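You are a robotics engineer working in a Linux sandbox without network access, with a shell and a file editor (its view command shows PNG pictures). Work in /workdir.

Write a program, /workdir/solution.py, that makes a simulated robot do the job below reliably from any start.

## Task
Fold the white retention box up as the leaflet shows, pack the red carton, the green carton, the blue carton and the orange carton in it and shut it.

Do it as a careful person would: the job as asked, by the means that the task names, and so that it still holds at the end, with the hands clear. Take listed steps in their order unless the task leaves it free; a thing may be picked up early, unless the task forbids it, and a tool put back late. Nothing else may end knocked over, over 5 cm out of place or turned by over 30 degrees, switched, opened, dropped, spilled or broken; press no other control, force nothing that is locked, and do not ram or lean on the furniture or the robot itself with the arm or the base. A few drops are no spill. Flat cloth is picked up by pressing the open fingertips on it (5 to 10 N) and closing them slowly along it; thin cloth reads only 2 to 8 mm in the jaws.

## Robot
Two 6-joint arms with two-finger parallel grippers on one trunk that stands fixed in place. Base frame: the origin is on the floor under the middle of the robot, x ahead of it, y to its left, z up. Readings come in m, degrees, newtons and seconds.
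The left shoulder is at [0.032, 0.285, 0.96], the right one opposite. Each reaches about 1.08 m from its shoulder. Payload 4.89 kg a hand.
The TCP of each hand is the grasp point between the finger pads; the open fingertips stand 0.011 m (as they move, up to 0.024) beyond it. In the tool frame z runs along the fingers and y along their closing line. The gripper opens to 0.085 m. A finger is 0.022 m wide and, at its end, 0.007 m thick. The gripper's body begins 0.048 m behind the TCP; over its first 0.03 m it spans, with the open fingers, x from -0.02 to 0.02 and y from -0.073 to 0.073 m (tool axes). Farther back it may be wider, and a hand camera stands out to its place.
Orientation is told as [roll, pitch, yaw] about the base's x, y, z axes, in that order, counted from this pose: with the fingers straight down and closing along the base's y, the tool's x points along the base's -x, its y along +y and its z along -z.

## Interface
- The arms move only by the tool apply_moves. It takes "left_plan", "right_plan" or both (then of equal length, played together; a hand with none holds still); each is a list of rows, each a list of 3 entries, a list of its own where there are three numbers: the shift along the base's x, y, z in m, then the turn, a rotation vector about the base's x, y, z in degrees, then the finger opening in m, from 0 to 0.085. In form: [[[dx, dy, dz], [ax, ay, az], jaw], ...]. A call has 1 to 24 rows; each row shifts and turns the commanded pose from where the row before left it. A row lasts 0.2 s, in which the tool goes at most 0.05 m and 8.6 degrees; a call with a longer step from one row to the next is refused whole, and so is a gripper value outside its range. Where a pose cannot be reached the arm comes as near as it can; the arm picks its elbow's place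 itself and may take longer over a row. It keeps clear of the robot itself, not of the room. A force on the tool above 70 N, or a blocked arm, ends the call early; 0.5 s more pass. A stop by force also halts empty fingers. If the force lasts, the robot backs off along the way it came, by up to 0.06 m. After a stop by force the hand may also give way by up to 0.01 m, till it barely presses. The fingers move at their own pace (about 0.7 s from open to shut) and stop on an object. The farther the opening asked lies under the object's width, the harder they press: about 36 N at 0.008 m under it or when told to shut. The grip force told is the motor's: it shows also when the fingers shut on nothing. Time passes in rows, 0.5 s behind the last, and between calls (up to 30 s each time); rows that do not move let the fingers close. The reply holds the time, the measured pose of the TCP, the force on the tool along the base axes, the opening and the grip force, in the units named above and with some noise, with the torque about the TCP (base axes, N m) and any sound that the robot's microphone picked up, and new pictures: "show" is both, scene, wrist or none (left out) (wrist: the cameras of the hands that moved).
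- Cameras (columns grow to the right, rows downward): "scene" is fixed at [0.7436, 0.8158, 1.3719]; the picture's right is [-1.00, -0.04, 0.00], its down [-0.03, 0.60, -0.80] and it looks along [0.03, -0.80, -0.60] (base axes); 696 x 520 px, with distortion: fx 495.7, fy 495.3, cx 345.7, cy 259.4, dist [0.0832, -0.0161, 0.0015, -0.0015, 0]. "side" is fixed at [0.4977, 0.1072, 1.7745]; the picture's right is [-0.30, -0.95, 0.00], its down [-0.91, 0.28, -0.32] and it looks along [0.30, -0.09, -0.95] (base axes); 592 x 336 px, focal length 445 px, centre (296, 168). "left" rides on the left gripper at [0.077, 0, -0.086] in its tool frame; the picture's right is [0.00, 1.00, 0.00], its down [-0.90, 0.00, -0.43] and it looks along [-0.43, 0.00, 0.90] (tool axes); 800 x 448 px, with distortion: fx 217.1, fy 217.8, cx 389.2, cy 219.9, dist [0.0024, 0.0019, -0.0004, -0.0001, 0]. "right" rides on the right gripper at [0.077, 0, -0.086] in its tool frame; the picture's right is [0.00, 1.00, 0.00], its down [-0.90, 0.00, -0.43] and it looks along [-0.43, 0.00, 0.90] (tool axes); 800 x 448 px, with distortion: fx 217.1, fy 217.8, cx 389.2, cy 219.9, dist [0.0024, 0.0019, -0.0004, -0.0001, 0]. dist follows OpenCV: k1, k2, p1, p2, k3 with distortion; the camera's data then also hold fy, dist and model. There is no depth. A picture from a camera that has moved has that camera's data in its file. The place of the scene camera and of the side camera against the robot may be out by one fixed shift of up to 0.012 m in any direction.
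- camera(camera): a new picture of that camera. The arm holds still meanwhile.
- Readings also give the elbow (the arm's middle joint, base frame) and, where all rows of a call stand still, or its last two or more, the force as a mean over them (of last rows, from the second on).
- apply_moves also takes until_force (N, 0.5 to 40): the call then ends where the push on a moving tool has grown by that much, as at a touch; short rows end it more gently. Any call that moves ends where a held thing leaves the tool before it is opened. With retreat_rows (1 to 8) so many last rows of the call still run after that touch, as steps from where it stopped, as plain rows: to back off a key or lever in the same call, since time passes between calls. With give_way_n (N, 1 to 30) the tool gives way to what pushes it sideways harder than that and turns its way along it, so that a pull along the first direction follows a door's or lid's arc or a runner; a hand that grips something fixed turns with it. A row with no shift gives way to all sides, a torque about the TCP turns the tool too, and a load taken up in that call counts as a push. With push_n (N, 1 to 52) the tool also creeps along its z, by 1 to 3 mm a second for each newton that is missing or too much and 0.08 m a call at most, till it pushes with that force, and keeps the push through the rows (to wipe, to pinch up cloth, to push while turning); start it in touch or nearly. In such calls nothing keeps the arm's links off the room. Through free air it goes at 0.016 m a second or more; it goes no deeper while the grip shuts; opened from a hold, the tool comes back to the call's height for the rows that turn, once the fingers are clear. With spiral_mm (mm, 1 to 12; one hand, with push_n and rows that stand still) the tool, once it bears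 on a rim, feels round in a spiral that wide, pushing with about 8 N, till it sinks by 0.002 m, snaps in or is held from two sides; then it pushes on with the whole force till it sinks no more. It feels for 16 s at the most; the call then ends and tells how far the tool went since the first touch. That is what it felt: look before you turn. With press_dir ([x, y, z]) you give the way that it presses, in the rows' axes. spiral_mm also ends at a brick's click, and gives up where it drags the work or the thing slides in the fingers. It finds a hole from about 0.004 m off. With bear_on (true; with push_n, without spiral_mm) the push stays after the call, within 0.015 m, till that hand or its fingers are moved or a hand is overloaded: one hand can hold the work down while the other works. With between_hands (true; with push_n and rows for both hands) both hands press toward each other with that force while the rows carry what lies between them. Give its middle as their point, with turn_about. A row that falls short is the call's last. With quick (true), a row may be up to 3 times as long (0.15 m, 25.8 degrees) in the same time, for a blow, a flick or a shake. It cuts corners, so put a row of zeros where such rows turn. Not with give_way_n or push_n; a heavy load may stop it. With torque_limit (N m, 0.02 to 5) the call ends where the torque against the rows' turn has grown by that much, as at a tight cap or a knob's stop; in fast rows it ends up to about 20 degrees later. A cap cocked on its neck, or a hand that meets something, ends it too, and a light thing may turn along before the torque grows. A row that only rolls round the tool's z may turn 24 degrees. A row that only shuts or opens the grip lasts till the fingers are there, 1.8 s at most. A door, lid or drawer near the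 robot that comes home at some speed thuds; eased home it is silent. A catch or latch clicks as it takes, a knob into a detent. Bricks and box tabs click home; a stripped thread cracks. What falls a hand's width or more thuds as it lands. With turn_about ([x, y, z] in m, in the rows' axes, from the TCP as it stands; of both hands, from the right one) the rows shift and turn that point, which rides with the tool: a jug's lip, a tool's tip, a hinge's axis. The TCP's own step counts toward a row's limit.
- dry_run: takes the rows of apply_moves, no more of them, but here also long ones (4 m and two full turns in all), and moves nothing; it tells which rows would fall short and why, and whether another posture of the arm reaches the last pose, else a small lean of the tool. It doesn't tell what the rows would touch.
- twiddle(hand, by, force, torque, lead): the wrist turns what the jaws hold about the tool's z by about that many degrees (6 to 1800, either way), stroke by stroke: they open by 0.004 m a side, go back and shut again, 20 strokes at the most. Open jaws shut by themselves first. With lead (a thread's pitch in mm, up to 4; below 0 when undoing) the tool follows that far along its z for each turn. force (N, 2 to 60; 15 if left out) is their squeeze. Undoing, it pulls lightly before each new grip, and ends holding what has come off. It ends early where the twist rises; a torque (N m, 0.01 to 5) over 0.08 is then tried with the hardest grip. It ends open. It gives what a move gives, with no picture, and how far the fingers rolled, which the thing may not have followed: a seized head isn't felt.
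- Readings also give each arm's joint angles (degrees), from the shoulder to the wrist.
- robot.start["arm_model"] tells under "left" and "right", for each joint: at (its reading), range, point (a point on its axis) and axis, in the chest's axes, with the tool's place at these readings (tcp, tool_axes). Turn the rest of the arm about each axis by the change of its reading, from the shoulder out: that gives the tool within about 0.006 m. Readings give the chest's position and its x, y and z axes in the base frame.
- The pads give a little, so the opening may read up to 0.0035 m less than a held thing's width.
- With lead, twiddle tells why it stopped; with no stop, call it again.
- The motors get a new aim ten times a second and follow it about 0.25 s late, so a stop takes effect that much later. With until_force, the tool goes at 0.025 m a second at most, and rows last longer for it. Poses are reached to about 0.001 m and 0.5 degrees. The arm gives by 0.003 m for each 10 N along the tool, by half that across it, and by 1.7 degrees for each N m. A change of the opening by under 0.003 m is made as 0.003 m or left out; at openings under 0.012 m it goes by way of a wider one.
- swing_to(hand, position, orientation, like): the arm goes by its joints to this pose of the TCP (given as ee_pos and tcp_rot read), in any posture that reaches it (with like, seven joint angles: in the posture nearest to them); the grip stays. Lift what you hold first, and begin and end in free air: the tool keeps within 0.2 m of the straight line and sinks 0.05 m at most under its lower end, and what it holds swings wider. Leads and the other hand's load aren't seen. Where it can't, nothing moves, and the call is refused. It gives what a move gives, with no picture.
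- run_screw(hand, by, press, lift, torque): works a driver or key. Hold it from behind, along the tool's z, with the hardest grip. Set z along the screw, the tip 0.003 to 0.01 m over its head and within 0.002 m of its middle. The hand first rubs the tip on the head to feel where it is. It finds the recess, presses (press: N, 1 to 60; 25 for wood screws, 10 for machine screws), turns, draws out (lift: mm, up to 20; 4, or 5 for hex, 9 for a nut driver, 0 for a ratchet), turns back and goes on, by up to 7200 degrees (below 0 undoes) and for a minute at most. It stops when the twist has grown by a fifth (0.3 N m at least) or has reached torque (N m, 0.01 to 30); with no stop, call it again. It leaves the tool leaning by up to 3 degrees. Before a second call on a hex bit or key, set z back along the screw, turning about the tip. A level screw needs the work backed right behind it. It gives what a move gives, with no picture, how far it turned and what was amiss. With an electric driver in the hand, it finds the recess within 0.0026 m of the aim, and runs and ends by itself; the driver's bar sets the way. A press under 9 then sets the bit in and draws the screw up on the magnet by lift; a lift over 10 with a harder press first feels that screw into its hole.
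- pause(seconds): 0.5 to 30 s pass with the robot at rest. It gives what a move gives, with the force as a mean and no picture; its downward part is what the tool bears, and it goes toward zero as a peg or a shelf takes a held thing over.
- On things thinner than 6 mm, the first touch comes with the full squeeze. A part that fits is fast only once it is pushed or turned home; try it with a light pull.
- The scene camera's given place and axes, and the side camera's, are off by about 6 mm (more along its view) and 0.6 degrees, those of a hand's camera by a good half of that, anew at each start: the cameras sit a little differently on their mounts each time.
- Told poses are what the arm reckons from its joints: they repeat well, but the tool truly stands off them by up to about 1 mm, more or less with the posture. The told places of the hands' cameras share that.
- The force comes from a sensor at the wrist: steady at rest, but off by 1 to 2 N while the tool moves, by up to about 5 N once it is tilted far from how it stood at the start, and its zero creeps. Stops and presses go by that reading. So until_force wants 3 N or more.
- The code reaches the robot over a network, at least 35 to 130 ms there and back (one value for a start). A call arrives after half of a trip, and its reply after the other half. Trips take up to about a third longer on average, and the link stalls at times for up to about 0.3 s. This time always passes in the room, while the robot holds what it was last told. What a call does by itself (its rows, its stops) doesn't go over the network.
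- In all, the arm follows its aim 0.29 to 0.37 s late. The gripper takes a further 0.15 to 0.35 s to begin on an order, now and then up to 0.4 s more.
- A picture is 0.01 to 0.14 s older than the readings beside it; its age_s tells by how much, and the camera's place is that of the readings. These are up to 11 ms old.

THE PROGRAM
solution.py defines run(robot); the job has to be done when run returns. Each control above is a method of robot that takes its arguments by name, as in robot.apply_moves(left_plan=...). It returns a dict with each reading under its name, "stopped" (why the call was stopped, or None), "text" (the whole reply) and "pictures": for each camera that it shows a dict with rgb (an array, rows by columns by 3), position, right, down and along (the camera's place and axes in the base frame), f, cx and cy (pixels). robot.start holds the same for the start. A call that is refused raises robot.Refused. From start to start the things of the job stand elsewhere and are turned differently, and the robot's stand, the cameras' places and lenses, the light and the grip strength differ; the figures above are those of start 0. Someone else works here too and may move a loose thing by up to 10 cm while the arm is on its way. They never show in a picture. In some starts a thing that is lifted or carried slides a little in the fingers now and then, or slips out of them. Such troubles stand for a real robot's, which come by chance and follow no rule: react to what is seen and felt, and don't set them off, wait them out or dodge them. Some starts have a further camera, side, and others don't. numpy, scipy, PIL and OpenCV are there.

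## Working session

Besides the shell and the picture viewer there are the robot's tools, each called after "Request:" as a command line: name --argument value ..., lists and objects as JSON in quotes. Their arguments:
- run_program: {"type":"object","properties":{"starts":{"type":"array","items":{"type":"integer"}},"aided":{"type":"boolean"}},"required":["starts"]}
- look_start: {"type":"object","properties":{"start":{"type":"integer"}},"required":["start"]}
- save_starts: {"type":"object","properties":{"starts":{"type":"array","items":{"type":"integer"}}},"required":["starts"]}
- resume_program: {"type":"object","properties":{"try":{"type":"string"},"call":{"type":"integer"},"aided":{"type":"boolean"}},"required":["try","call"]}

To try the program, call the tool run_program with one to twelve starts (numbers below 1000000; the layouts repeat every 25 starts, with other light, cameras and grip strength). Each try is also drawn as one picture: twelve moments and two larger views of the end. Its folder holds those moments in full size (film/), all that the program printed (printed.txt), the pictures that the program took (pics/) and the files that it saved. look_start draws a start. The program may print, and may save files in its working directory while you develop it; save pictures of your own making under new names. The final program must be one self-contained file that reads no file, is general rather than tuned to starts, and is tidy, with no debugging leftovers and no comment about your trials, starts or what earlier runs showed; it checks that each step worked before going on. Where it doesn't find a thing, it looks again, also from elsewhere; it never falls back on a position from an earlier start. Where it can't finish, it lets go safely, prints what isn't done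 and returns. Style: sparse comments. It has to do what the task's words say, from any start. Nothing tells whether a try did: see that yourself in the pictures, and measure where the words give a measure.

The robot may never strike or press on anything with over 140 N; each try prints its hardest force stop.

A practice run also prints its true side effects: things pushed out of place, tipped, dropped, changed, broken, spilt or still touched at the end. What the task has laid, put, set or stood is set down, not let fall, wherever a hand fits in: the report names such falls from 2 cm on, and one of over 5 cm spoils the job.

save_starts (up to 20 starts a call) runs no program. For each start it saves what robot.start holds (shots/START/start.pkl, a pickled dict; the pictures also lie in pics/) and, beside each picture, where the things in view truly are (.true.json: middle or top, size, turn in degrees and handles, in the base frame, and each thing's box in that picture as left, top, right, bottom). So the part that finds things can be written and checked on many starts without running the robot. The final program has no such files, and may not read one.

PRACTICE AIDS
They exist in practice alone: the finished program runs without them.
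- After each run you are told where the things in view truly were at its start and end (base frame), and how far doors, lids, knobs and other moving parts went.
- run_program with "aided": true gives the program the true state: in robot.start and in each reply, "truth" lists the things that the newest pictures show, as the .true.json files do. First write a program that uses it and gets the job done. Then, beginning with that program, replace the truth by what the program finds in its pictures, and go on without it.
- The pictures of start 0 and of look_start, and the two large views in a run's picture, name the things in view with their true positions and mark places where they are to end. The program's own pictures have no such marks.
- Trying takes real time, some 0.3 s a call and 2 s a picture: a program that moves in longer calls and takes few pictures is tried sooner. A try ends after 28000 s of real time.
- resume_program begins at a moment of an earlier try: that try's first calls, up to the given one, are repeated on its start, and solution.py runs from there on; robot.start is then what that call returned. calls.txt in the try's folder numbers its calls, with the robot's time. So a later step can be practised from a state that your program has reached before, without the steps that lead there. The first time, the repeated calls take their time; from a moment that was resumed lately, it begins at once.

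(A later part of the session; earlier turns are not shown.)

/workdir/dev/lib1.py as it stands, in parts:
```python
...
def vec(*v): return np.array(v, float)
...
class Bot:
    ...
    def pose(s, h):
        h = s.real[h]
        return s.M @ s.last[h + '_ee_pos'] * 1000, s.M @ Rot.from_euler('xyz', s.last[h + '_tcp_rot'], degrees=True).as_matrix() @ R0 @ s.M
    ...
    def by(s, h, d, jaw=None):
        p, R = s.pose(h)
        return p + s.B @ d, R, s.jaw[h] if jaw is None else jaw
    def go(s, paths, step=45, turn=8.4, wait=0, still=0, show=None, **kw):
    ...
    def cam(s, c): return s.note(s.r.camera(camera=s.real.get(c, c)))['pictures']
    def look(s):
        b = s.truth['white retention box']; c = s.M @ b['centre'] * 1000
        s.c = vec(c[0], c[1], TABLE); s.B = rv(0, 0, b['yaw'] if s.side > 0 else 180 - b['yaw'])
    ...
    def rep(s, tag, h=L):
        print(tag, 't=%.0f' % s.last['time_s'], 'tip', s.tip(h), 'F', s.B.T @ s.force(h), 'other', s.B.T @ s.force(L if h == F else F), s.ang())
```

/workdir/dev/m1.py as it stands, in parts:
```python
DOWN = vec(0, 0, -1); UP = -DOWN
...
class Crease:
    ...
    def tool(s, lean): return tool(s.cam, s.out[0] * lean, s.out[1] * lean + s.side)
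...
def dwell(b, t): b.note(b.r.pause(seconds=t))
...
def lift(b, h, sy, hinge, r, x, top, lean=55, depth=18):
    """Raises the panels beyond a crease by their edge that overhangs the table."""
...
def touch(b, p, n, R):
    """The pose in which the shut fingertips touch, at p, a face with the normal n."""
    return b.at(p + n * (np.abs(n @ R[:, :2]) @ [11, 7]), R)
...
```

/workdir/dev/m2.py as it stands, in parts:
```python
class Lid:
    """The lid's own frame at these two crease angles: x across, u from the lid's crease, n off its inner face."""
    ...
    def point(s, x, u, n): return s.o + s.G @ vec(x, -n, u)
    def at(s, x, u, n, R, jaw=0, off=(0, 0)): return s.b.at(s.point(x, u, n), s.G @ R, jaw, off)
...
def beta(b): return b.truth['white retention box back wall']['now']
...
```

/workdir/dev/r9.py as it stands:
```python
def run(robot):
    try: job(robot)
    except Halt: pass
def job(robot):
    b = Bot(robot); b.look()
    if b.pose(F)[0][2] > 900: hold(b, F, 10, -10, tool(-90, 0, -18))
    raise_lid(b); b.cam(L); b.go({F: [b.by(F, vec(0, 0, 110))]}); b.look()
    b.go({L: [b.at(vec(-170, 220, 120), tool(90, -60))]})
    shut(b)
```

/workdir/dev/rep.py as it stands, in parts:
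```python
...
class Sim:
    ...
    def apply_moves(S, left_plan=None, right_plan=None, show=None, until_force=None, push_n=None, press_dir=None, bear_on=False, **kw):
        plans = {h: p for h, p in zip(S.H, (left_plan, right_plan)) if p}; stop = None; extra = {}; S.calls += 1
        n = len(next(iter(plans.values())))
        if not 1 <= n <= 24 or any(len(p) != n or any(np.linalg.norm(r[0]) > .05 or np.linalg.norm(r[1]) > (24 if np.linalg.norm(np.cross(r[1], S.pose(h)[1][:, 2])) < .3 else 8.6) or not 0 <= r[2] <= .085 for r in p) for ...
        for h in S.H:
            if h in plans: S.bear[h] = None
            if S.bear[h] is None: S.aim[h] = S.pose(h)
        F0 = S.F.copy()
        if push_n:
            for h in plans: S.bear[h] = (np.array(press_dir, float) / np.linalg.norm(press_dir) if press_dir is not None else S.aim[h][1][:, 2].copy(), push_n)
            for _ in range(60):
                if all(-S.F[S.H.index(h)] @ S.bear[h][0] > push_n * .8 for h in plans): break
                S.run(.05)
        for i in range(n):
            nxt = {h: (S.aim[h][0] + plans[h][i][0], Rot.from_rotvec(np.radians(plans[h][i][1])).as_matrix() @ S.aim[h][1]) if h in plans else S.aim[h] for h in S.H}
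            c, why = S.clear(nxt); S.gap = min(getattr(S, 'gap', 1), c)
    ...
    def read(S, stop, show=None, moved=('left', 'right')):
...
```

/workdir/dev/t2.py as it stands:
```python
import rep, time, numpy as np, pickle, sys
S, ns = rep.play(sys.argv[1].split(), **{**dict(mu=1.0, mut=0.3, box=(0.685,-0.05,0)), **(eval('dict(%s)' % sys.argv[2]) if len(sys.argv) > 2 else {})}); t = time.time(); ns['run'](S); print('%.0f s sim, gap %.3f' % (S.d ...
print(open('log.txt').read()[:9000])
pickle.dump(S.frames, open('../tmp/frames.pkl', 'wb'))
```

```bash
cd /workdir/dev; cat > m3.py <<'EOF'
def raise_lid(b):
    b.go({L: [b.at(vec(-150, 240, 130), tool(180, -30, 10))]})
    lift(b, L, 1, 76.5, 170, -88.5, 92)
def chain(W, n, *keys): return [W(*k) for k in np.concatenate([np.linspace(p, q, n + 1)[1:] for p, q in zip(keys, keys[1:])])]
def shut(b):
    def W(beta, theta, u, x, lx, ly, gap=0):
        lid = Lid(b, beta, theta)
        return touch(b, lid.point(x, u, -1.5 - gap), lid.G[:, 1], tool(90, lx, ly))
    def lower(t0, t1):
        o = b.pose(L)[0] - W(90, t0, 11, 0, 0, 90 - t0)[0]
        path = [W(90, t, 11, 0, 0, 90 - t) for t in np.linspace(t0, t1, 2 + abs(t1 - t0) // 3)[1:]]
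        b.go({L: [(p + o, R, 0) for p, R, j in path]}, still=2, wait=2, push_n=40, bear_on=True, press_dir=DOWN, show='wrist'); b.rep('lid %d' % t1)
    def pusher(f, h): return b.at(vec(0, 76.5 - f, 54.6 + h), tool(-90, 0, -12), 0, (-11, 0))
    ledge = tool(-90, 0, -45)
    b.go({F: [b.at(vec(-15, -90, 120), ledge), b.at(vec(-15, -73, 64), ledge, 0, (11, 0))]})
    b.go({F: [b.by(F, vec(0, 0, 0))]}, still=3, push_n=35, bear_on=True, press_dir=DOWN); b.rep('ledge', F); b.look()
    a = beta(b)
    b.go({L: [W(a, 0, 110, -140, -55, 0, 10), W(a, 0, 110, -74, -55, 0, 28)]}, show='wrist')
    b.go({L: chain(W, 8, (a, 0, 110, -74, -55, 0, 15), (90, 0, 100, -74, -50, 10, 0))}, still=1, show='wrist'); b.rep('up')
    b.go({L: chain(W, 5, (90, 0, 100, -74, -50, 10), (90, 10, 90, -68, -30, 35), (90, 25, 60, -25, 0, 48))}, still=1, show='wrist'); b.rep('25')
    b.go({L: chain(W, 6, (90, 25, 60, -25, 0, 48), (90, 42, 32, -5, 0, 42))}, still=1, show='wrist'); b.rep('42')
    b.go({L: chain(W, 5, (90, 42, 32, -5, 0, 42), (90, 48, 11, 0, 0, 40))}, still=1, show='wrist'); b.rep('48')
    b.go({L: [b.by(L, vec(0, 0, 0))]}, still=3, push_n=40, bear_on=True, press_dir=DOWN); b.rep('pressed')
    b.go({F: [b.by(F, vec(0, -10, 12)), b.by(F, vec(0, -50, 20))]}); b.rep('free'); b.look()
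    lower(50, 66)
    b.go({F: [pusher(195, 25), pusher(172, 21)]}, show='wrist'); b.rep('pusher', F)
    for f, h in ((162, 14), (150, 6), (138, 5)):
        b.go({F: [pusher(f, h)]}, step=3, still=1, show='wrist'); b.rep('flap', F)
    lower(66, 76)
    b.go({F: [pusher(160, 8)]}, step=8); b.rep('flap free', F)
    lower(76, 90)
    b.go({F: [b.at(vec(0, -90, 105), tool(-90, 0, -12)), b.at(vec(0, -52, 90), tool(-90, 0, -12))]})
    b.go({F: [b.at(vec(0, -52, 58), tool(-90, 0, -12))]}, step=3, still=2, show='wrist'); b.rep('home', F)
    b.go({L: [b.by(L, vec(0, 0, 60))]}); dwell(b, 2)
    b.go({F: [b.by(F, vec(0, 0, 60))]}, step=5, show='both'); b.rep('off', F); dwell(b, 10); b.cam(F); b.rep('end', F)
EOF
INIT="init={'side':(152,90),'ear':(145,85),'front wall':(90,90),'wall top':(97,90),'inner wall':(100,90),'back wall':(87,8),'wing':(152,88),'flap':(105,59)}"
python t2.py "lib1.py m1.py m2.py m3.py r9.py" "box=(0.641,-0.02,0),mu=0.6,mut=0.5,$INIT" | sed 's/RS=.*IW=90//' | cut -c1-460; cat lib1.py m1.py m2.py m3.py r9.py > ../solution.py
```

```text
78 s sim, gap 0.080 {('left lid wing', 'left foll-1'): (11.7, 12.4), ('left lid wing', 'left foll1'): (5.4, 27.8), ('lid', 'left foll1'): (2.1, 28.5), ('lid flap', 'right link-1'): (11.1, 62.2)} (0.05, 'left body', 'right body', 12) {'left': 86, 'right': 91}
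  note ['sound: a click']
lifted t=14 tip [-80.2  79.4 152.2] F [-0.8  1.8  0.9] other [-0.1  0.7 37.2]  BW=88 L=5 RLW=88 LLW=88 LF=59 box [641.  -20.1 741.6] 0.0 0
lift rest t=17 tip [-130.1  220.6   82.8] F [0. 0. 0.] other [-0.2  0.5 34.1]  BW=47 RLW=88 LLW=88 LF=59 box [640.9 -20.1 741.6] 0.1 0
ledge t=26 tip [-15.4 -65.4  63.5] F [-2.  -1.3 31.4] other [0. 0. 0.]  BW=47 RLW=88 LLW=88 LF=59 box [640.5 -20.1 741.6] 0.1 0
up t=30 tip [-74.2  89.5 154.7] F [-0.3  0.9  0.1] other [-5.7 -3.  36. ]  BW=87 L=4 RLW=88 LLW=88 LF=59 box [639.8 -20.1 741.6] 0.1 0
25 t=33 tip [-25.3  56.  111.4] F [-1.8  3.5  1.9] other [-7.  -2.9 34.3]  BW=90 L=23 RLW=88 LLW=88 LF=59 box [639.4 -20.  741.6] 0.2 0
42 t=35 tip [-5.4 57.8 81.1] F [-2.   4.4  5. ] other [-7.9 -2.9 35.6]  BW=90 L=39 RLW=88 LLW=88 LF=59 box [639.3 -20.1 741.6] 0.2 0
48 t=37 tip [-0.2 70.7 65.2] F [-1.9  8.7  5.6] other [-8.2 -1.6 34.6]  BW=90 L=40 RLW=88 LLW=88 LF=59 box [639.2 -20.2 741.6] 0.2 0
pressed t=39 tip [-0.5 71.7 59.9] F [-1.5  8.6 38.1] other [-9.2 -3.4 35. ]  BW=90 L=47 RLW=88 LLW=88 LF=59 box [638.9 -20.3 741.6] 0.3 0
free t=40 tip [-0.6 72.  59.5] F [-1.7 10.5 38.6] other [0. 0. 0.]  BW=90 L=47 RLW=88 LLW=88 LF=59 box [638.8 -20.3 741.6] 0.3 0
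lid 66 t=43 tip [ 1.1 72.2 57.2] F [-1.7  8.8 44.6] other [0. 0. 0.]  BW=90 L=64 RLW=88 LLW=88 LF=59 box [638.7 -20.8 741.6] 0.2 0
pusher t=45 tip [   0.  -106.2   73.2] F [0. 0. 0.] other [-2.9  6.2 27. ]  BW=90 L=64 RLW=88 LLW=88 LF=59 box [638.7 -21.2 741.6] 0.0 0
flap t=47 tip [ -0.  -96.4  66.3] F [-0.2 -0.6 -0.1] other [-2.   7.2 38.8]  BW=90 L=64 RLW=88 LLW=88 LF=63 box [638.7 -21.6 741.6] -0.1 0
flap t=49 tip [ -0.2 -84.9  57.9] F [-0.7 -3.3 -2. ] other [-3.5  9.5 42.7]  BW=90 L=63 RLW=88 LLW=88 LF=83 box [638.7 -22.  741.6] -0.3 0
flap t=51 tip [ -0.1 -73.   57. ] F [-0.9 -3.6 -2. ] other [-3.3 10.3 39.3]  BW=90 L=61 RLW=88 LLW=88 LF=100 box [638.6 -22.3 741.6] -0.4 0
lid 76 t=53 tip [ 0.4 72.3 59.3] F [-1.7  7.6 39.1] other [-1.3 -3.5 -1.8]  BW=90 L=60 RLW=88 LLW=88 LF=98 box [638.3 -22.5 741.6] -0.5 0
flap free t=55 tip [ -0.2 -94.8  60.1] F [-1.4 -3.3 -2.1] other [-3.2  6.9 49.2]  BW=90 L=64 RLW=88 LLW=88 LF=69 box [638.3 -22.7 741.6] -0.6 0
lid 90 t=57 tip [ 0.  72.3 61.1] F [-1.4  4.6 39.6] other [-1.4 -2.5 -1.4]  BW=90 L=64 RLW=88 LLW=88 LF=68 box [638.1 -23.2 741.6] -0.9 0
home t=62 tip [ -0.2 -53.   58.1] F [-0.8 -8.6  2.5] other [-3.2  9.4 30.6]  BW=90 L=58 RLW=88 LLW=88 LF=135 box [637.4 -24.6 741.6] -1.1 0
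off t=68 tip [ -0.2 -53.  118.1] F [0. 0. 0.] other [0. 0. 0.]  BW=52 L=36 RLW=88 LLW=88 LF=80 box [638.3 -81.4 741.6] 0.2 0
end t=78 tip [ -0.2 -53.  118.1] F [0. 0. 0.] other [0. 0. 0.]  BW=52 L=36 RLW=88 LLW=88 LF=80 box [638.3 -81.4 741.6] 0.2 0
```

```bash
cd /workdir/dev; python - <<'EOF'
s=open('m3.py').read()
a=s.index("    def lower"); b_=s.index("    def pusher")
s=s[:a]+"""    def lower(t0, t1):
        b.go({L: [W(90, t, 50, 0, 0, 80 - t) for t in np.linspace(t0, t1, 2 + abs(t1 - t0) // 4)[1:]]}, still=1, show='wrist'); b.rep('lid %d' % t1)
"""+s[b_:]
a=s.index("    b.go({L: chain(W, 5, (90, 0, 100")
s=s[:a]+"""    b.go({L: chain(W, 5, (90, 0, 100, -74, -50, 10), (90, 10, 80, -68, -30, 35), (90, 28, 50, 0, 0, 48))}, still=1, show='wrist'); b.rep('28')
    lower(28, 42); lower(42, 53)
    b.go({F: [b.by(F, vec(0, -10, 12)), b.by(F, vec(0, -50, 20))]}); b.rep('free'); b.look()
    lower(53, 68)
    b.go({F: [pusher(195, 18), pusher(172, 14)]}, show='wrist'); b.rep('pusher', F)
    for f, h in ((162, 10), (150, 6), (138, 5)):
        b.go({F: [pusher(f, h)]}, step=3, still=1, show='wrist'); b.rep('flap', F)
    lower(68, 79)
    b.go({F: [pusher(160, 8)]}, step=8); b.rep('flap free', F)
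    lower(79, 89)
    b.go({F: [b.at(vec(0, -90, 105), tool(-90, 0, -20)), b.at(vec(0, -52, 90), tool(-90, 0, -20))]})
    b.go({L: [b.by(L, vec(0, 30, 60))]}); b.rep('L off')
    b.go({F: [b.at(vec(0, -52, 59.5), tool(-90, 0, -20))]}, step=3, still=2, show='wrist'); b.rep('home', F); dwell(b, 2)
    b.go({F: [b.by(F, vec(0, 0, 60))]}, step=5, show='both'); b.rep('off', F); dwell(b, 10); b.cam(F); b.rep('end', F)
"""
s=s.replace("tool(-90, 0, -12), 0, (-11, 0))","tool(-90, 0, -10), 0, (-11, 0))").replace("0, 0, 80 - t)","0, 0, max(80 - t, 12))")
open('m3.py','w').write(s)
EOF
INIT="init={'side':(152,90),'ear':(145,85),'front wall':(90,90),'wall top':(97,90),'inner wall':(100,90),'back wall':(87,8),'wing':(152,88),'flap':(105,59)}"
for m in "mu=0.6,mut=0.5" "mu=0.5,mut=0.3"; do python t2.py "lib1.py m1.py m2.py m3.py r9.py" "box=(0.641,-0.02,0),$m,$INIT" | sed 's/RS=.*IW=90//' | cut -c1-460; done; cat lib1.py m1.py m2.py m3.py r9.py > ../solution.py
```

```text
72 s sim, gap 0.087 {('left lid wing', 'left foll-1'): (11.7, 12.4), ('left lid wing', 'left foll1'): (5.4, 27.8), ('lid', 'left foll1'): (2.1, 28.5), ('lid flap', 'right link1'): (13.3, 47.3), ('lid flap', 'right link-1'): (13.6, 47.3)} (0.05, 'left body', 'right body', 12) {'left': 90, 'right': 91}
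  note ['sound: a click']
lifted t=14 tip [-80.2  79.4 152.2] F [-0.8  1.8  0.9] other [-0.1  0.7 37.2]  BW=88 L=5 RLW=88 LLW=88 LF=59 box [641.  -20.1 741.6] 0.0 0
lift rest t=17 tip [-130.1  220.6   82.8] F [0. 0. 0.] other [-0.2  0.5 34.1]  BW=47 RLW=88 LLW=88 LF=59 box [640.9 -20.1 741.6] 0.1 0
ledge t=26 tip [-15.4 -65.4  63.5] F [-2.  -1.3 31.4] other [0. 0. 0.]  BW=47 RLW=88 LLW=88 LF=59 box [640.5 -20.1 741.6] 0.1 0
up t=30 tip [-74.2  89.5 154.7] F [-0.3  0.9  0.1] other [-5.7 -3.  36. ]  BW=87 L=4 RLW=88 LLW=88 LF=59 box [639.8 -20.1 741.6] 0.1 0
28 t=33 tip [ -0.4  57.4 101.3] F [-2.2  3.9  2.9] other [-7.1 -3.7 36. ]  BW=90 L=26 RLW=88 LLW=88 LF=59 box [639.5 -20.  741.6] 0.2 0
lid 42 t=35 tip [-0.4 46.4 94.5] F [-2.2  4.6  1.8] other [-7.8 -2.1 36.1]  BW=90 L=40 RLW=88 LLW=88 LF=59 box [639.3 -20.  741.6] 0.3 0
lid 53 t=36 tip [-0.2 39.1 88. ] F [-1.5  4.2  2.1] other [-8.1 -1.1 33.6]  BW=90 L=51 RLW=88 LLW=88 LF=59 box [639.1 -20.  741.6] 0.3 0
free t=37 tip [-0.2 39.3 88.8] F [-0.2  1.6  3.8] other [0. 0. 0.]  BW=90 L=50 RLW=88 LLW=88 LF=59 box [639.1 -20.5 741.6] 0.3 0
lid 68 t=39 tip [ 0.3 31.3 77.4] F [1.5 0.2 4.1] other [0. 0. 0.]  BW=90 L=66 RLW=88 LLW=88 LF=59 box [638.7 -21.3 741.7] 0.3 0
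pusher t=41 tip [   0.  -106.3   66.7] F [0. 0. 0.] other [0.1 1.2 3.2]  BW=90 L=65 RLW=88 LLW=88 LF=59 box [638.7 -21.4 741.6] 0.3 0
flap t=43 tip [ -0.  -96.6  62.5] F [-0.1 -1.6 -0.8] other [-0.1  3.1  5.7]  BW=90 L=64 RLW=88 LLW=88 LF=63 box [638.7 -21.5 741.6] 0.3 0
flap t=45 tip [ -0.1 -85.1  58.2] F [-0.4 -4.1 -2.9] other [-0.2  6.6 10.5]  BW=90 L=62 RLW=88 LLW=88 LF=82 box [638.7 -21.5 741.6] 0.3 0
flap t=47 tip [ -0.1 -73.1  57.2] F [-0.5 -4.1 -3.1] other [-0.2  6.5 10.2]  BW=90 L=60 RLW=88 LLW=88 LF=98 box [638.7 -21.5 741.6] 0.4 0
lid 79 t=48 tip [ 0.1 28.2 67.7] F [0.4 3.6 9.7] other [-0.  -4.4 -2.9]  BW=90 L=76 RLW=88 LLW=88 LF=107 box [638.5 -21.5 741.6] 0.3 0
flap free t=50 tip [ -0.  -94.3  60.7] F [0. 0. 0.] other [0.  1.8 3.5]  BW=89 L=77 RLW=88 LLW=88 LF=97 box [638.5 -22.2 741.6] 0.3 0
lid 89 t=51 tip [-0.  27.1 60.2] F [0.2 1.9 5.9] other [0. 0. 0.]  BW=88 L=88 RLW=88 LLW=88 LF=91 box [638.5 -22.4 741.6] 0.3 0
L off t=54 tip [  0.   57.2 120.3] F [0. 0. 0.] other [0. 0. 0.]  BW=88 L=89 RLW=88 LLW=88 LF=90 box [638.5 -22.6 741.6] 0.3 0
home t=57 tip [ -0.  -52.2  59.7] F [-0.  -0.7  1.5] other [0. 0. 0.]  BW=88 L=92 RLW=88 LLW=88 LF=87 box [638.5 -22.6 741.6] 0.3 0
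off t=62 tip [ -0.  -52.2 119.7] F [0. 0. 0.] other [0. 0. 0.]  BW=88 L=92 RLW=88 LLW=88 LF=87 box [638.5 -22.6 741.6] 0.3 0
end t=72 tip [ -0.  -52.2 119.7] F [0. 0. 0.] other [0. 0. 0.]  BW=88 L=92 RLW=88 LLW=88 LF=87 box [638.5 -22.6 741.6] 0.3 0

72 s sim, gap 0.088 {('left lid wing', 'left foll-1'): (14.9, 12.4), ('left lid wing', 'left foll1'): (4.3, 27.8), ('lid', 'left foll1'): (1.6, 28.6), ('lid flap', 'right link1'): (17.9, 47.4), ('lid flap', 'right link-1'): (18.0, 47.4)} (0.05, 'left body', 'right body', 12) {'left': 90, 'right': 91}
  note ['sound: a click']
lifted t=14 tip [-80.2  79.4 152.2] F [-0.4  1.5  0.1] other [-0.3  0.1 23.5]  BW=88 L=5 RLW=88 LLW=88 LF=59 box [641.  -20.1 741.6] 0.0 0
lift rest t=17 tip [-130.1  220.6   82.8] F [0. 0. 0.] other [-0.1  0.5 33.4]  BW=47 RLW=88 LLW=88 LF=59 box [640.9 -20.1 741.6] 0.1 0
ledge t=26 tip [-15.5 -65.3  63.5] F [-1.4 -4.6 29.2] other [0. 0. 0.]  BW=47 RLW=88 LLW=88 LF=59 box [640.5 -20.2 741.6] 0.1 0
up t=30 tip [-74.1  89.5 154.7] F [-0.3  1.1 -0.4] other [-6.  -1.7 35.6]  BW=87 L=4 RLW=88 LLW=88 LF=59 box [639.8 -20.1 741.6] 0.1 0
28 t=33 tip [ -0.4  57.4 101.2] F [-2.1  4.3  1.9] other [-7.1 -2.4 36.5]  BW=90 L=26 RLW=88 LLW=88 LF=59 box [639.7 -20.2 741.6] 0.1 0
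lid 42 t=35 tip [-0.3 46.3 94.6] F [-1.7  4.4  2.1] other [-7.6 -2.3 34.9]  BW=90 L=40 RLW=88 LLW=88 LF=59 box [639.5 -20.2 741.6] 0.1 0
lid 53 t=36 tip [-0.1 39.  88.1] F [-0.8  3.4  3. ] other [-8.3 -1.6 34.9]  BW=90 L=51 RLW=88 LLW=88 LF=59 box [639.3 -20.2 741.6] 0.2 0
free t=37 tip [-0.1 39.1 88.9] F [0.  1.1 4.2] other [0. 0. 0.]  BW=90 L=50 RLW=88 LLW=88 LF=59 box [639.4 -21.2 741.6] 0.2 0
lid 68 t=39 tip [ 0.2 31.3 77.4] F [ 0.6 -0.   4.3] other [0. 0. 0.]  BW=90 L=66 RLW=88 LLW=88 LF=59 box [638.8 -22.9 741.6] 0.2 0
pusher t=41 tip [   0.  -106.3   66.7] F [0. 0. 0.] other [-0.1  0.9  3.4]  BW=90 L=65 RLW=88 LLW=88 LF=59 box [638.8 -23.1 741.6] 0.2 0
flap t=43 tip [  0.  -96.7  62.5] F [-0.1 -1.8 -0.9] other [-0.1  2.9  6.3]  BW=90 L=64 RLW=88 LLW=88 LF=64 box [638.8 -23.3 741.6] 0.2 0
flap t=45 tip [ -0.  -85.1  58.2] F [-0.  -4.1 -2.8] other [-0.3  6.5 10.5]  BW=90 L=61 RLW=88 LLW=88 LF=83 box [638.8 -23.4 741.6] 0.2 0
flap t=47 tip [ -0.1 -73.1  57.3] F [-0.1 -4.3 -2.5] other [-0.2  6.1  9.4]  BW=90 L=60 RLW=88 LLW=88 LF=99 box [638.8 -23.4 741.7] 0.2 0
lid 79 t=48 tip [-0.1 28.3 67.4] F [-0.1  3.7  7.8] other [-0.  -4.4 -2.1]  BW=90 L=76 RLW=88 LLW=88 LF=109 box [638.6 -23.3 741.6] 0.2 0
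flap free t=50 tip [ -0.  -94.3  60.7] F [0. 0. 0.] other [-0.1  0.9  3.6]  BW=87 L=79 RLW=88 LLW=88 LF=94 box [638.7 -25.8 741.6] 0.2 0
lid 89 t=51 tip [ 0.  26.2 60.2] F [-0.2 -1.6  5.4] other [0. 0. 0.]  BW=88 L=89 RLW=88 LLW=88 LF=90 box [638.7 -25.8 741.5] 0.2 0
L off t=54 tip [  0.   56.3 120.2] F [0. 0. 0.] other [0.  0.  0.2]  BW=87 L=81 RLW=88 LLW=88 LF=94 box [638.7 -25.8 741.6] 0.2 0
home t=57 tip [ -0.  -52.   59.7] F [-0.  -0.4  1.1] other [0. 0. 0.]  BW=88 L=92 RLW=88 LLW=88 LF=87 box [638.6 -25.2 741.6] 0.2 0
off t=62 tip [ -0.  -52.1 119.7] F [0. 0. 0.] other [0. 0. 0.]  BW=88 L=91 RLW=88 LLW=88 LF=89 box [638.6 -25.2 741.6] 0.2 0
end t=72 tip [ -0.  -52.1 119.7] F [0. 0. 0.] other [0. 0. 0.]  BW=88 L=91 RLW=88 LLW=88 LF=89 box [638.6 -25.2 741.6] 0.2 0
```

Request:
resume_program --try "028_start19" --call 154 --aided true

```text
start 19: the program ran to its end; ended at 447 s after 31 calls; force stops 0; side effects: none; picture: runs/029_start19/film.png
truly, at the start (base frame, m): white retention box middle [0.749, -0.095, 0.741], turned -2.0 degrees; red carton middle [0.802, 0.389, 0.75], turned -116.0 degrees; white retention box inside top [0.749, -0.093, 0.743], turned -2.0 degrees; green carton middle [0.833, 0.281, 0.75], turned 128.0 degrees; blue carton middle [0.67, -0.389, 0.75], turned -167.0 degrees; orange carton middle [0.922, -0.333, 0.75], turned 96.0 degrees; white retention box left front ear middle [0.628, -0.194, 0.741], turned to -0.0 degrees (shut 90.0, open 0.0); white retention box left lid wing middle [0.648, 0.113, 0.741], turned to 0.0 degrees (shut 90.0, open 0.0); white retention box left back ear middle [0.634, 0.011, 0.741], turned to 0.0 degrees (shut 90.0, open 0.0); white retention box inner wall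 middle [0.744, -0.257, 0.741], turned to -0.0 degrees (shut 90.0, open 0.0); white retention box wall top middle [0.745, -0.228, 0.741], turned to -0.0 degrees (shut 90.0, open 0.0); white retention box front wall middle [0.746, -0.198, 0.741], turned to -0.0 degrees (shut 90.0, open 0.0); white retention box left side middle [0.631, -0.091, 0.741], turned to -0.0 degrees (shut 90.0, open 0.0); white retention box lid middle [0.755, 0.106, 0.741], turned to 0.0 degrees (shut 90.0, open 0.0); white retention box lid flap middle [0.758, 0.2, 0.741], turned to 0.0 degrees (shut 90.0, open 0.0); white retention box back wall middle [0.752, 0.008, 0.741], turned to -0.0 degrees (shut 90.0, open 0.0)
truly, at the end (base frame, m): white retention box middle [0.641, -0.212, 0.741], turned 0.0 degrees; red carton middle [0.802, 0.389, 0.75], turned -116.0 degrees; white retention box inside top [0.641, -0.21, 0.743], turned 0.0 degrees; green carton middle [0.833, 0.281, 0.75], turned 128.0 degrees; blue carton middle [0.67, -0.389, 0.75], turned -167.0 degrees; orange carton middle [0.922, -0.333, 0.75], turned 96.0 degrees; white retention box lid middle [0.641, -0.075, 0.847], turned to 28.4 degrees (shut 90.0, open 0.0); white retention box lid flap middle [0.641, -0.068, 0.931], turned to 59.0 degrees (shut 90.0, open 0.0); white retention box right lid wing middle [0.729, -0.093, 0.856], turned to 89.2 degrees (shut 90.0, open 0.0); white retention box left lid wing middle [0.553, -0.094, 0.856], turned to 85.8 degrees (shut 90.0, open 0.0); white retention box back wall middle [0.641, -0.116, 0.76], turned to 43.9 degrees (shut 90.0, open 0.0); white retention box right back ear middle [0.704, -0.137, 0.768], turned to 86.4 degrees (shut 90.0, open 0.0); white retention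 box left back ear middle [0.579, -0.137, 0.768], turned to 86.4 degrees (shut 90.0, open 0.0); white retention box wall top middle [0.641, -0.285, 0.794], turned to 94.0 degrees (shut 90.0, open 0.0); white retention box right side middle [0.733, -0.212, 0.768], turned to 89.7 degrees (shut 90.0, open 0.0); white retention box left side middle [0.55, -0.212, 0.768], turned to 89.7 degrees (shut 90.0, open 0.0)
truly, parts that move: white retention box left front ear turns from 90 (shut) to 0 (open) degrees: -0 at the start, -0 to -0 on the way, -0 at the end; white retention box left lid wing turns from 90 (shut) to 0 (open) degrees: 0 at the start, 0 to 150.1 on the way, 85.8 at the end; white retention box left back ear turns from 90 (shut) to 0 (open) degrees: 0 at the start, 0 to 90 on the way, 86.4 at the end; white retention box inner wall turns from 90 (shut) to 0 (open) degrees: -0 at the start, -0 to 85.9 on the way, 85.2 at the end; white retention box wall top turns from 90 (shut) to 0 (open) degrees: -0 at the start, -0 to 94.1 on the way, 94 at the end; white retention box front wall turns from 90 (shut) to 0 (open) degrees: -0 at the start, -0 to 90.2 on the way, 89.5 at the end; white retention box left side turns from 90 (shut) to 0 (open) degrees: -0 at the start, -0 to 89.7 on the way, 89.7 at the end; white retention box lid turns from 90 (shut) to 0 (open) degrees: 0 at the start, -2.7 to 59.1 on the way, 28.4 at the end
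```

```bash
cd /workdir; ./last 300 | sed 's/IW=86 //; s/FW=90 //; s/WT=9. //; s/RS=90 //; s/LS=90 //; s/.FE=90 //g'; tail -1 runs/028_start19/calls.txt
```

```text
/workdir/runs/029_start19
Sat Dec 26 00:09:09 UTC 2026
lifted t=383 tip [-80.2  79.  151.6] F [0.2 2.  0. ] other [ 0.3  1.1 34.8] RBE=90 LBE=84 BW=89 RLW=89 LLW=86 LF=58 L=8 box [641. -18. 741.] 0.0 0
lift rest t=388 tip [-130.2  220.9   82.6] F [1.  0.4 0.7] other [-0.1  0.4 35. ] RBE=86 LBE=86 BW=38 RLW=89 LLW=86 LF=58 L=8 box [641. -18. 741.] 0.0 0
ledge t=397 tip [-14.9 -64.9  62.4] F [-6.   0.6 32.3] other [1.  0.5 0.8] RBE=86 LBE=86 BW=37 RLW=89 LLW=86 LF=58 L=8 box [641. -19. 742.] 0.0 0
up t=402 tip [-74.5  89.9 154.8] F [1.  0.1 0.2] other [-5.5  0.  35.1] RBE=86 LBE=89 BW=85 RLW=89 LLW=86 LF=58 L=5 box [641. -19. 743.] 0.0 1
28 t=405 tip [  0.2  56.6 101.7] F [-2.4 -0.7  3.1] other [-4.5  0.8 34.6] IW=85 RBE=90 LBE=90 BW=90 RLW=89 LLW=86 LF=58 L=26 box [641. -19. 742.] 0.0 1
lid 42 t=407 tip [-0.1 45.7 93.7] F [-1.3  0.   2.3] other [-3.9  1.  34.8] IW=85 RBE=90 LBE=90 BW=90 RLW=89 LLW=86 LF=58 L=40 box [641. -19. 742.] 0.0 0
lid 53 t=408 tip [ 0.3 39.  87.9] F [0.6 1.9 1.9] other [-3.6  0.3 34.5] IW=85 RBE=90 LBE=90 BW=90 RLW=89 LLW=88 LF=58 L=51 box [642. -19. 742.] 0.0 0
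free t=410 tip [ 0.4 38.1 86.8] F [-0.1 -1.7  0.4] other [ 2.1  0.6 -0.1] IW=85 RBE=88 LBE=90 BW=59 RLW=89 LLW=86 LF=58 L=25 box [ 642. -100.  742.] 0.0 0
lid 68 t=412 tip [ 0.  31.3 76.8] F [ 0.5 -0.5  1.7] other [2.2 1.  0.2] IW=85 RBE=87 LBE=87 BW=53 RLW=89 LLW=86 LF=80 L=34 box [ 642. -192.  741.] 0.0 0
pusher t=414 tip [  -0.2 -106.4   67.1] F [0.9 0.1 0.3] other [ 0.3 -0.3  1.3] IW=85 RBE=87 LBE=87 BW=53 RLW=89 LLW=86 LF=80 L=34 box [ 642. -192.  741.] 0.0 0
flap t=415 tip [  0.2 -96.   62.2] F [ 0.6 -0.3  0.4] other [-0.2 -0.2  1.2] IW=85 RBE=87 LBE=87 BW=53 RLW=89 LLW=86 LF=80 L=34 box [ 642. -192.  741.] 0.0 0
flap t=417 tip [  0.  -84.5  59.1] F [0.5 0.  0.3] other [-0.2 -0.2  1.5] IW=85 RBE=87 LBE=87 BW=53 RLW=89 LLW=86 LF=80 L=34 box [ 642. -192.  741.] 0.0 0
flap t=419 tip [  0.6 -72.9  57.5] F [ 0.7 -0.1 -0.1] other [-0.4 -0.2  1.4] IW=85 RBE=87 LBE=87 BW=53 RLW=89 LLW=86 LF=80 L=34 box [ 642. -192.  741.] 0.0 0
lid 79 t=421 tip [ 0.8 27.9 68.6] F [-1.   1.8  4.1] other [ 0.8 -0.2 -0.2] IW=85 RBE=86 LBE=86 BW=41 RLW=89 LLW=86 LF=82 L=45 box [ 642. -202.  741.] 0.0 0
flap free t=422 tip [ -0.2 -93.7  60.9] F [1.  0.1 0. ] other [-0.4  1.9  3.7] IW=85 RBE=86 LBE=86 BW=41 RLW=89 LLW=86 LF=82 L=46 box [ 642. -203.  741.] 0.0 0
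lid 89 t=424 tip [-0.1 27.  58.6] F [0.7 1.5 3.9] other [1.1 0.3 0. ] IW=85 RBE=86 LBE=86 BW=35 RLW=89 LLW=86 LF=82 L=58 box [ 642. -210.  751.] 0.0 7
L off t=427 tip [ -1.2  56.  115.9] F [-1.  -0.7 -0.5] other [1.2 0.1 0. ] IW=85 RBE=86 LBE=86 BW=44 RLW=89 LLW=86 LF=59 L=28 box [ 641. -212.  741.] 0.0 0
home t=430 tip [  0.1 -51.6  59. ] F [0.8 0.2 0.3] other [-0.9 -1.  -0.4] IW=85 RBE=86 LBE=86 BW=44 RLW=89 LLW=86 LF=59 L=28 box [ 641. -212.  741.] 0.0 0
off t=436 tip [ -0.1 -51.8 118.6] F [0.8 0.1 0. ] other [-0.8 -0.7 -0.6] IW=85 RBE=86 LBE=86 BW=44 RLW=89 LLW=86 LF=59 L=28 box [ 641. -212.  741.] 0.0 0
end t=446 tip [ -0.1 -51.8 118.7] F [1.1 0.2 0. ] other [-0.8 -0.6 -0.4] IW=85 RBE=86 LBE=86 BW=44 RLW=89 LLW=86 LF=59 L=28 box [ 641. -212.  741.] 0.0 0
154 374.6 s camera
```

```bash
cd /workdir; ls runs/029_start19/pics | grep png | tr '\n' ' '; cat runs/029_start19/calls.txt | tail -32 | tr '\n' ';'; ./mont "*_left" "(100,0,700,448)" 3 0.7 "[-9:]"
```

```text
200_left.png 207_left.png 212_left.png 213_left.png 214_left.png 216_left.png 217_left.png 219_left.png 220_right.png 221_right.png 222_right.png 223_right.png 224_left.png 226_left.png 230_right.png 232_right.png 232_scene.png 234_right.png 154 374.6 s camera;155 377.0 s apply_moves;156 379.4 s apply_moves;157 383.3 s apply_moves;158 385.9 s pause;159 387.9 s apply_moves;160 388.0 s camera;161 389.4 s apply_moves;162 393.3 s apply_moves;163 395.3 s apply_moves;164 396.9 s apply_moves;165 399.4 s apply_moves;166 402.0 s apply_moves;167 405.0 s apply_moves;168 406.8 s apply_moves;169 408.4 s apply_moves;170 409.6 s apply_moves;171 411.6 s apply_moves;172 413.6 s apply_moves;173 415.4 s apply_moves;174 417.4 s apply_moves;175 419.4 s apply_moves;176 421.0 s apply_moves;177 422.4 s apply_moves;178 424.0 s apply_moves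;179 425.4 s apply_moves;180 426.6 s apply_moves;181 429.9 s apply_moves;182 432.6 s pause;183 435.7 s apply_moves;184 446.4 s pause;185 446.5 s camera;
```

```bash
cd /workdir; ./mont "*_left" "(0,0,800,448)" 2 0.8 "[1:7]"
```

```text
(no output)
```

View /workdir/tmp/a.png

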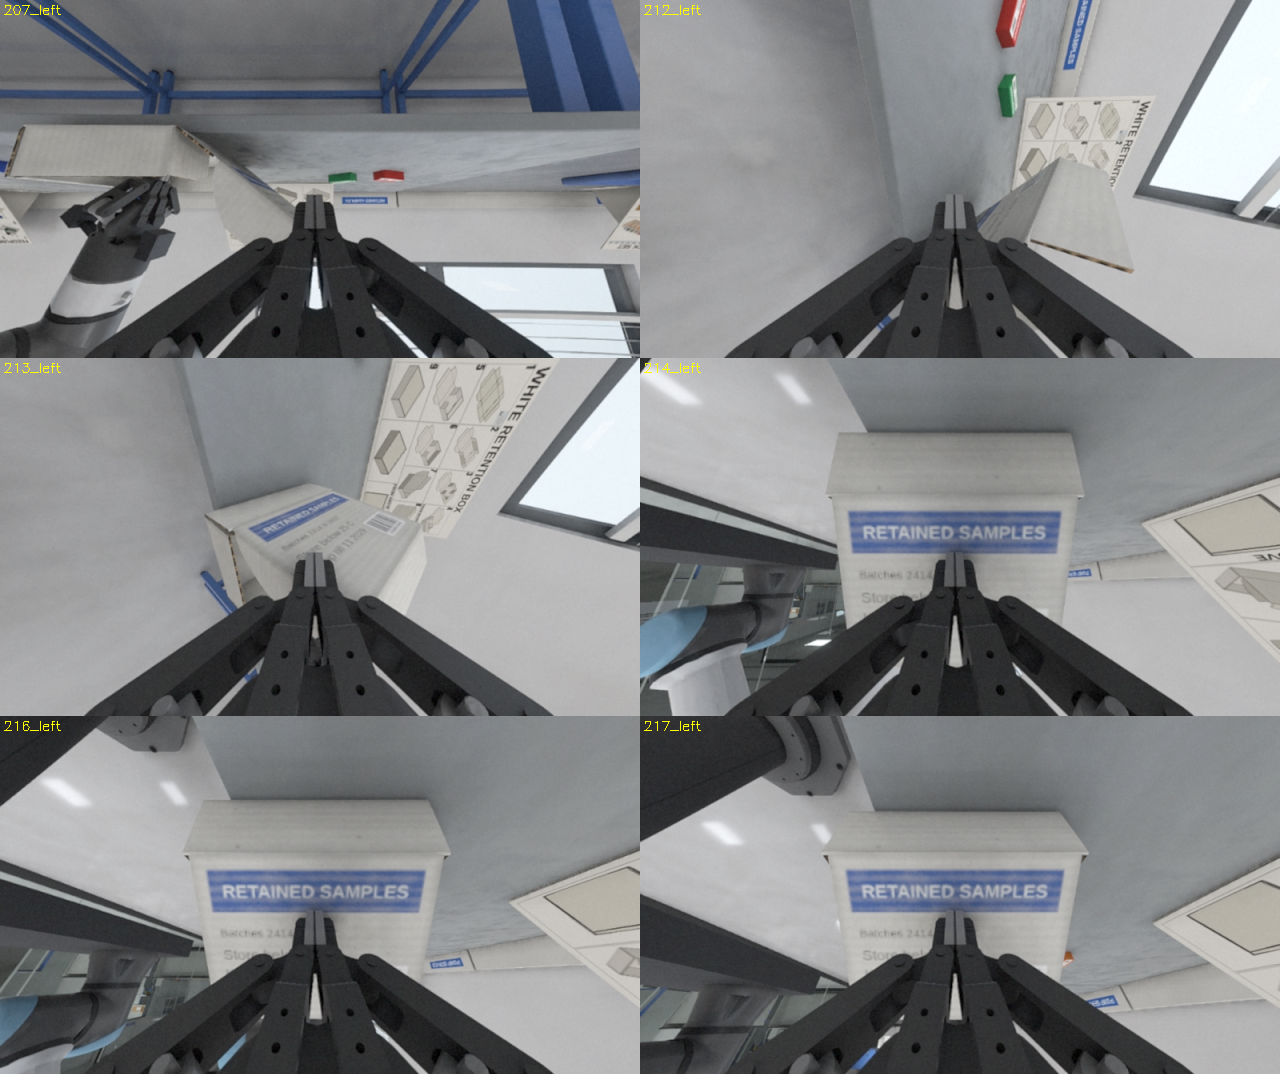

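```bash
cd /workdir/dev; cat > r10.py <<'EOF'
def run(robot):
    try: job(robot)
    except Halt: pass
def job(robot):
    b = Bot(robot); b.cam(F); b.cam(L); b.look(); b.rep('start', F)
    for i in range(3):
        b.go({F: [b.by(F, vec(0, 0, 2))]}, still=2, show='both'); b.cam(L); b.rep('up', F); b.rep('   L')
    dwell(b, 3); b.cam(L); b.rep('wait')
    b.go({F: [b.by(F, vec(0, -30, 8))]}, step=5, still=2, show='both'); b.cam(L); b.rep('out', F); b.rep('   L')
    dwell(b, 5); b.cam(L); b.rep('wait')
EOF
cat lib1.py m1.py m2.py m3.py r10.py > ../solution.py
```

```text
(no output)
```

Request:
resume_program --try "029_start19" --call 169 --aided true

```text
start 19: the program ran to its end; ended at 425 s after 14 calls; force stops 0; side effects: ret box lid is still touched; picture: runs/030_start19/film.png
truly, at the start (base frame, m): white retention box middle [0.749, -0.095, 0.741], turned -2.0 degrees; red carton middle [0.802, 0.389, 0.75], turned -116.0 degrees; white retention box inside top [0.749, -0.093, 0.743], turned -2.0 degrees; green carton middle [0.833, 0.281, 0.75], turned 128.0 degrees; blue carton middle [0.67, -0.389, 0.75], turned -167.0 degrees; orange carton middle [0.922, -0.333, 0.75], turned 96.0 degrees; white retention box left front ear middle [0.628, -0.194, 0.741], turned to -0.0 degrees (shut 90.0, open 0.0); white retention box left lid wing middle [0.648, 0.113, 0.741], turned to 0.0 degrees (shut 90.0, open 0.0); white retention box left back ear middle [0.634, 0.011, 0.741], turned to 0.0 degrees (shut 90.0, open 0.0); white retention box inner wall middle [0.744, -0.257, 0.741], turned to -0.0 degrees (shut 90.0, open 0.0); white retention box wall top middle [0.745, -0.228, 0.741], turned to -0.0 degrees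 (shut 90.0, open 0.0); white retention box front wall middle [0.746, -0.198, 0.741], turned to -0.0 degrees (shut 90.0, open 0.0); white retention box left side middle [0.631, -0.091, 0.741], turned to -0.0 degrees (shut 90.0, open 0.0); white retention box lid middle [0.755, 0.106, 0.741], turned to 0.0 degrees (shut 90.0, open 0.0); white retention box lid flap middle [0.758, 0.2, 0.741], turned to 0.0 degrees (shut 90.0, open 0.0); white retention box back wall middle [0.752, 0.008, 0.741], turned to -0.0 degrees (shut 90.0, open 0.0)
truly, at the end (base frame, m): white retention box middle [0.642, -0.03, 0.741], turned 0.0 degrees; red carton middle [0.802, 0.389, 0.75], turned -116.0 degrees; white retention box inside top [0.642, -0.028, 0.743], turned 0.0 degrees; green carton middle [0.833, 0.281, 0.75], turned 128.0 degrees; blue carton middle [0.67, -0.389, 0.75], turned -167.0 degrees; orange carton middle [0.922, -0.333, 0.75], turned 96.0 degrees; white retention box lid middle [0.642, -0.004, 0.845], turned to 44.7 degrees (shut 90.0, open 0.0); white retention box wall top middle [0.641, -0.103, 0.794], turned to 94.1 degrees (shut 90.0, open 0.0); white retention box front wall middle [0.641, -0.107, 0.768], turned to 89.5 degrees (shut 90.0, open 0.0); white retention box inner wall middle [0.641, -0.1, 0.768], turned to 85.1 degrees (shut 90.0, open 0.0); white retention box back wall middle [0.642, 0.047, 0.768], turned to 90.4 degrees (shut 90.0, open 0.0); white retention box lid flap middle [0.641, -0.076, 0.89], turned to 58.0 degrees (shut 90.0, open 0.0); white retention box right lid wing middle [0.729, -0.021, 0.833], turned to 89.3 degrees (shut 90.0, open 0.0); white retention box left back ear middle [0.58, 0.044, 0.768], turned to 89.9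 degrees (shut 90.0, open 0.0); white retention box left lid wing middle [0.553, -0.021, 0.833], turned to 86.6 degrees (shut 90.0, open 0.0); white retention box right back ear middle [0.704, 0.043, 0.768], turned to 89.9 degrees (shut 90.0, open 0.0)
truly, parts that move: white retention box left front ear turns from 90 (shut) to 0 (open) degrees: -0 at the start, -0 to -0 on the way, -0 at the end; white retention box left lid wing turns from 90 (shut) to 0 (open) degrees: 0 at the start, 0 to 87.7 on the way, 86.6 at the end; white retention box left back ear turns from 90 (shut) to 0 (open) degrees: 0 at the start, 0 to 90 on the way, 89.9 at the end; white retention box inner wall turns from 90 (shut) to 0 (open) degrees: -0 at the start, -0 to 85.9 on the way, 85.1 at the end; white retention box wall top turns from 90 (shut) to 0 (open) degrees: -0 at the start, -0 to 94.1 on the way, 94.1 at the end; white retention box front wall turns from 90 (shut) to 0 (open) degrees: -0 at the start, -0 to 90.2 on the way, 89.5 at the end; white retention box left side turns from 90 (shut) to 0 (open) degrees: -0 at the start, -0 to 89.7 on the way, 89.7 at the end; white retention box lid turns from 90 (shut) to 0 (open) degrees: 0 at the start, -1.7 to 51.4 on the way, 44.7 at the end
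```

```bash
cd /workdir; ./last 300 | sed 's/IW=8. //; s/FW=90 //; s/WT=9. //; s/RS=90 //; s/LS=90 //; s/.FE=90 //g'; ./mont "*_right" "(0,0,800,448)" 2 0.8 "[-4:]"
```

```text
/workdir/runs/030_start19
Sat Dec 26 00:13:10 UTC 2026
start t=408 tip [-15.2 -65.5  62.4] F [-3.6  0.3 34.5] other [0.6 1.9 1.9] L=51 LF=58 BW=90 LLW=88 RLW=89 LBE=90 RBE=90 box [642. -19. 742.] 0.0 1
up t=410 tip [-15.1 -65.4  62.5] F [-1.6  0.4 29.3] other [0.1 1.6 1.4] L=51 LF=58 BW=90 LLW=88 RLW=89 LBE=90 RBE=90 box [642. -19. 742.] 0.0 0
   L t=410 tip [-0.9 38.2 87.7] F [0.1 1.6 1.4] other [-1.6  0.4 29.3] L=51 LF=58 BW=90 LLW=88 RLW=89 LBE=90 RBE=90 box [642. -19. 742.] 0.0 0
up t=412 tip [-15.1 -65.4  62.5] F [-0.7  0.5 26.8] other [0.  1.5 1.4] L=51 LF=58 BW=90 LLW=88 RLW=89 LBE=90 RBE=90 box [642. -19. 742.] 0.0 0
   L t=412 tip [-0.9 38.2 87.7] F [0.  1.5 1.4] other [-0.7  0.5 26.8] L=51 LF=58 BW=90 LLW=88 RLW=89 LBE=90 RBE=90 box [642. -19. 742.] 0.0 0
up t=413 tip [-15.1 -65.4  62.5] F [ 0.1  0.6 21.8] other [-0.4  1.9  1.5] L=51 LF=58 BW=90 LLW=88 RLW=89 LBE=90 RBE=90 box [642. -19. 742.] 0.0 0
   L t=413 tip [-0.9 38.2 87.6] F [-0.4  1.9  1.5] other [ 0.1  0.6 21.8] L=51 LF=58 BW=90 LLW=88 RLW=89 LBE=90 RBE=90 box [642. -19. 742.] 0.0 0
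wait t=417 tip [-0.7 38.2 87.6] F [0.  1.6 1.5] other [ 0.3  0.5 21.9] L=51 LF=58 BW=90 LLW=88 RLW=89 LBE=90 RBE=90 box [642. -19. 742.] 0.0 0
out t=420 tip [-16.2 -94.8  61.9] F [ 1.8  1.  -0.3] other [-0.4 -0.1  1.4] L=45 LF=58 BW=90 LLW=87 RLW=89 LBE=90 RBE=90 box [642. -30. 741.] 0.0 0
   L t=420 tip [-0.6 38.1 87.2] F [-0.4 -0.1  1.4] other [ 1.8  1.  -0.3] L=45 LF=58 BW=90 LLW=87 RLW=89 LBE=90 RBE=90 box [642. -30. 741.] 0.0 0
wait t=425 tip [-0.6 38.  87.2] F [-0.4 -0.2  1.4] other [1.8 0.6 0. ] L=45 LF=58 BW=90 LLW=87 RLW=89 LBE=90 RBE=90 box [642. -30. 741.] 0.0 0
```

```bash
cd /workdir/dev; python - <<'EOF'
s=open('rep.py').read()
s=s.replace("            if S.bear[h] is None: S.aim[h] = S.pose(h)\n","")
open('rep.py','w').write(s)
s=open('m3.py').read()
s=s.replace("def shut(b):","def shut(b, late=False):")
s=s.replace("    b.go({F: [b.by(F, vec(0, -10, 12)), b.by(F, vec(0, -50, 20))]}); b.rep('free'); b.look()","    b.go({F: [b.by(F, vec(0, 0, 18))]}, step=6); b.rep('free', F); b.go({F: [b.by(F, vec(0, -50, 5))]}); b.cam(L); b.rep('free'); b.look()")
a=s.index("    ledge = tool"); e=s.index("    b.go({F: [b.by(F, vec(0, 0, 18))]}")
s=s[:a]+"    if not late:\n"+''.join('    '+l+'\n' for l in s[a:e].splitlines())+s[e:]
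s=s.replace("show='wrist'","show='both'")
open('m3.py','w').write(s)
EOF
cat > r10.py <<'EOF'
def run(robot):
    try: job(robot)
    except Halt: pass
def job(robot):
    b = Bot(robot); b.cam(F); b.cam(L); b.look(); shut(b, True)
EOF
cat lib1.py m1.py m2.py m3.py r10.py > ../solution.py
```

```text
(no output)
```

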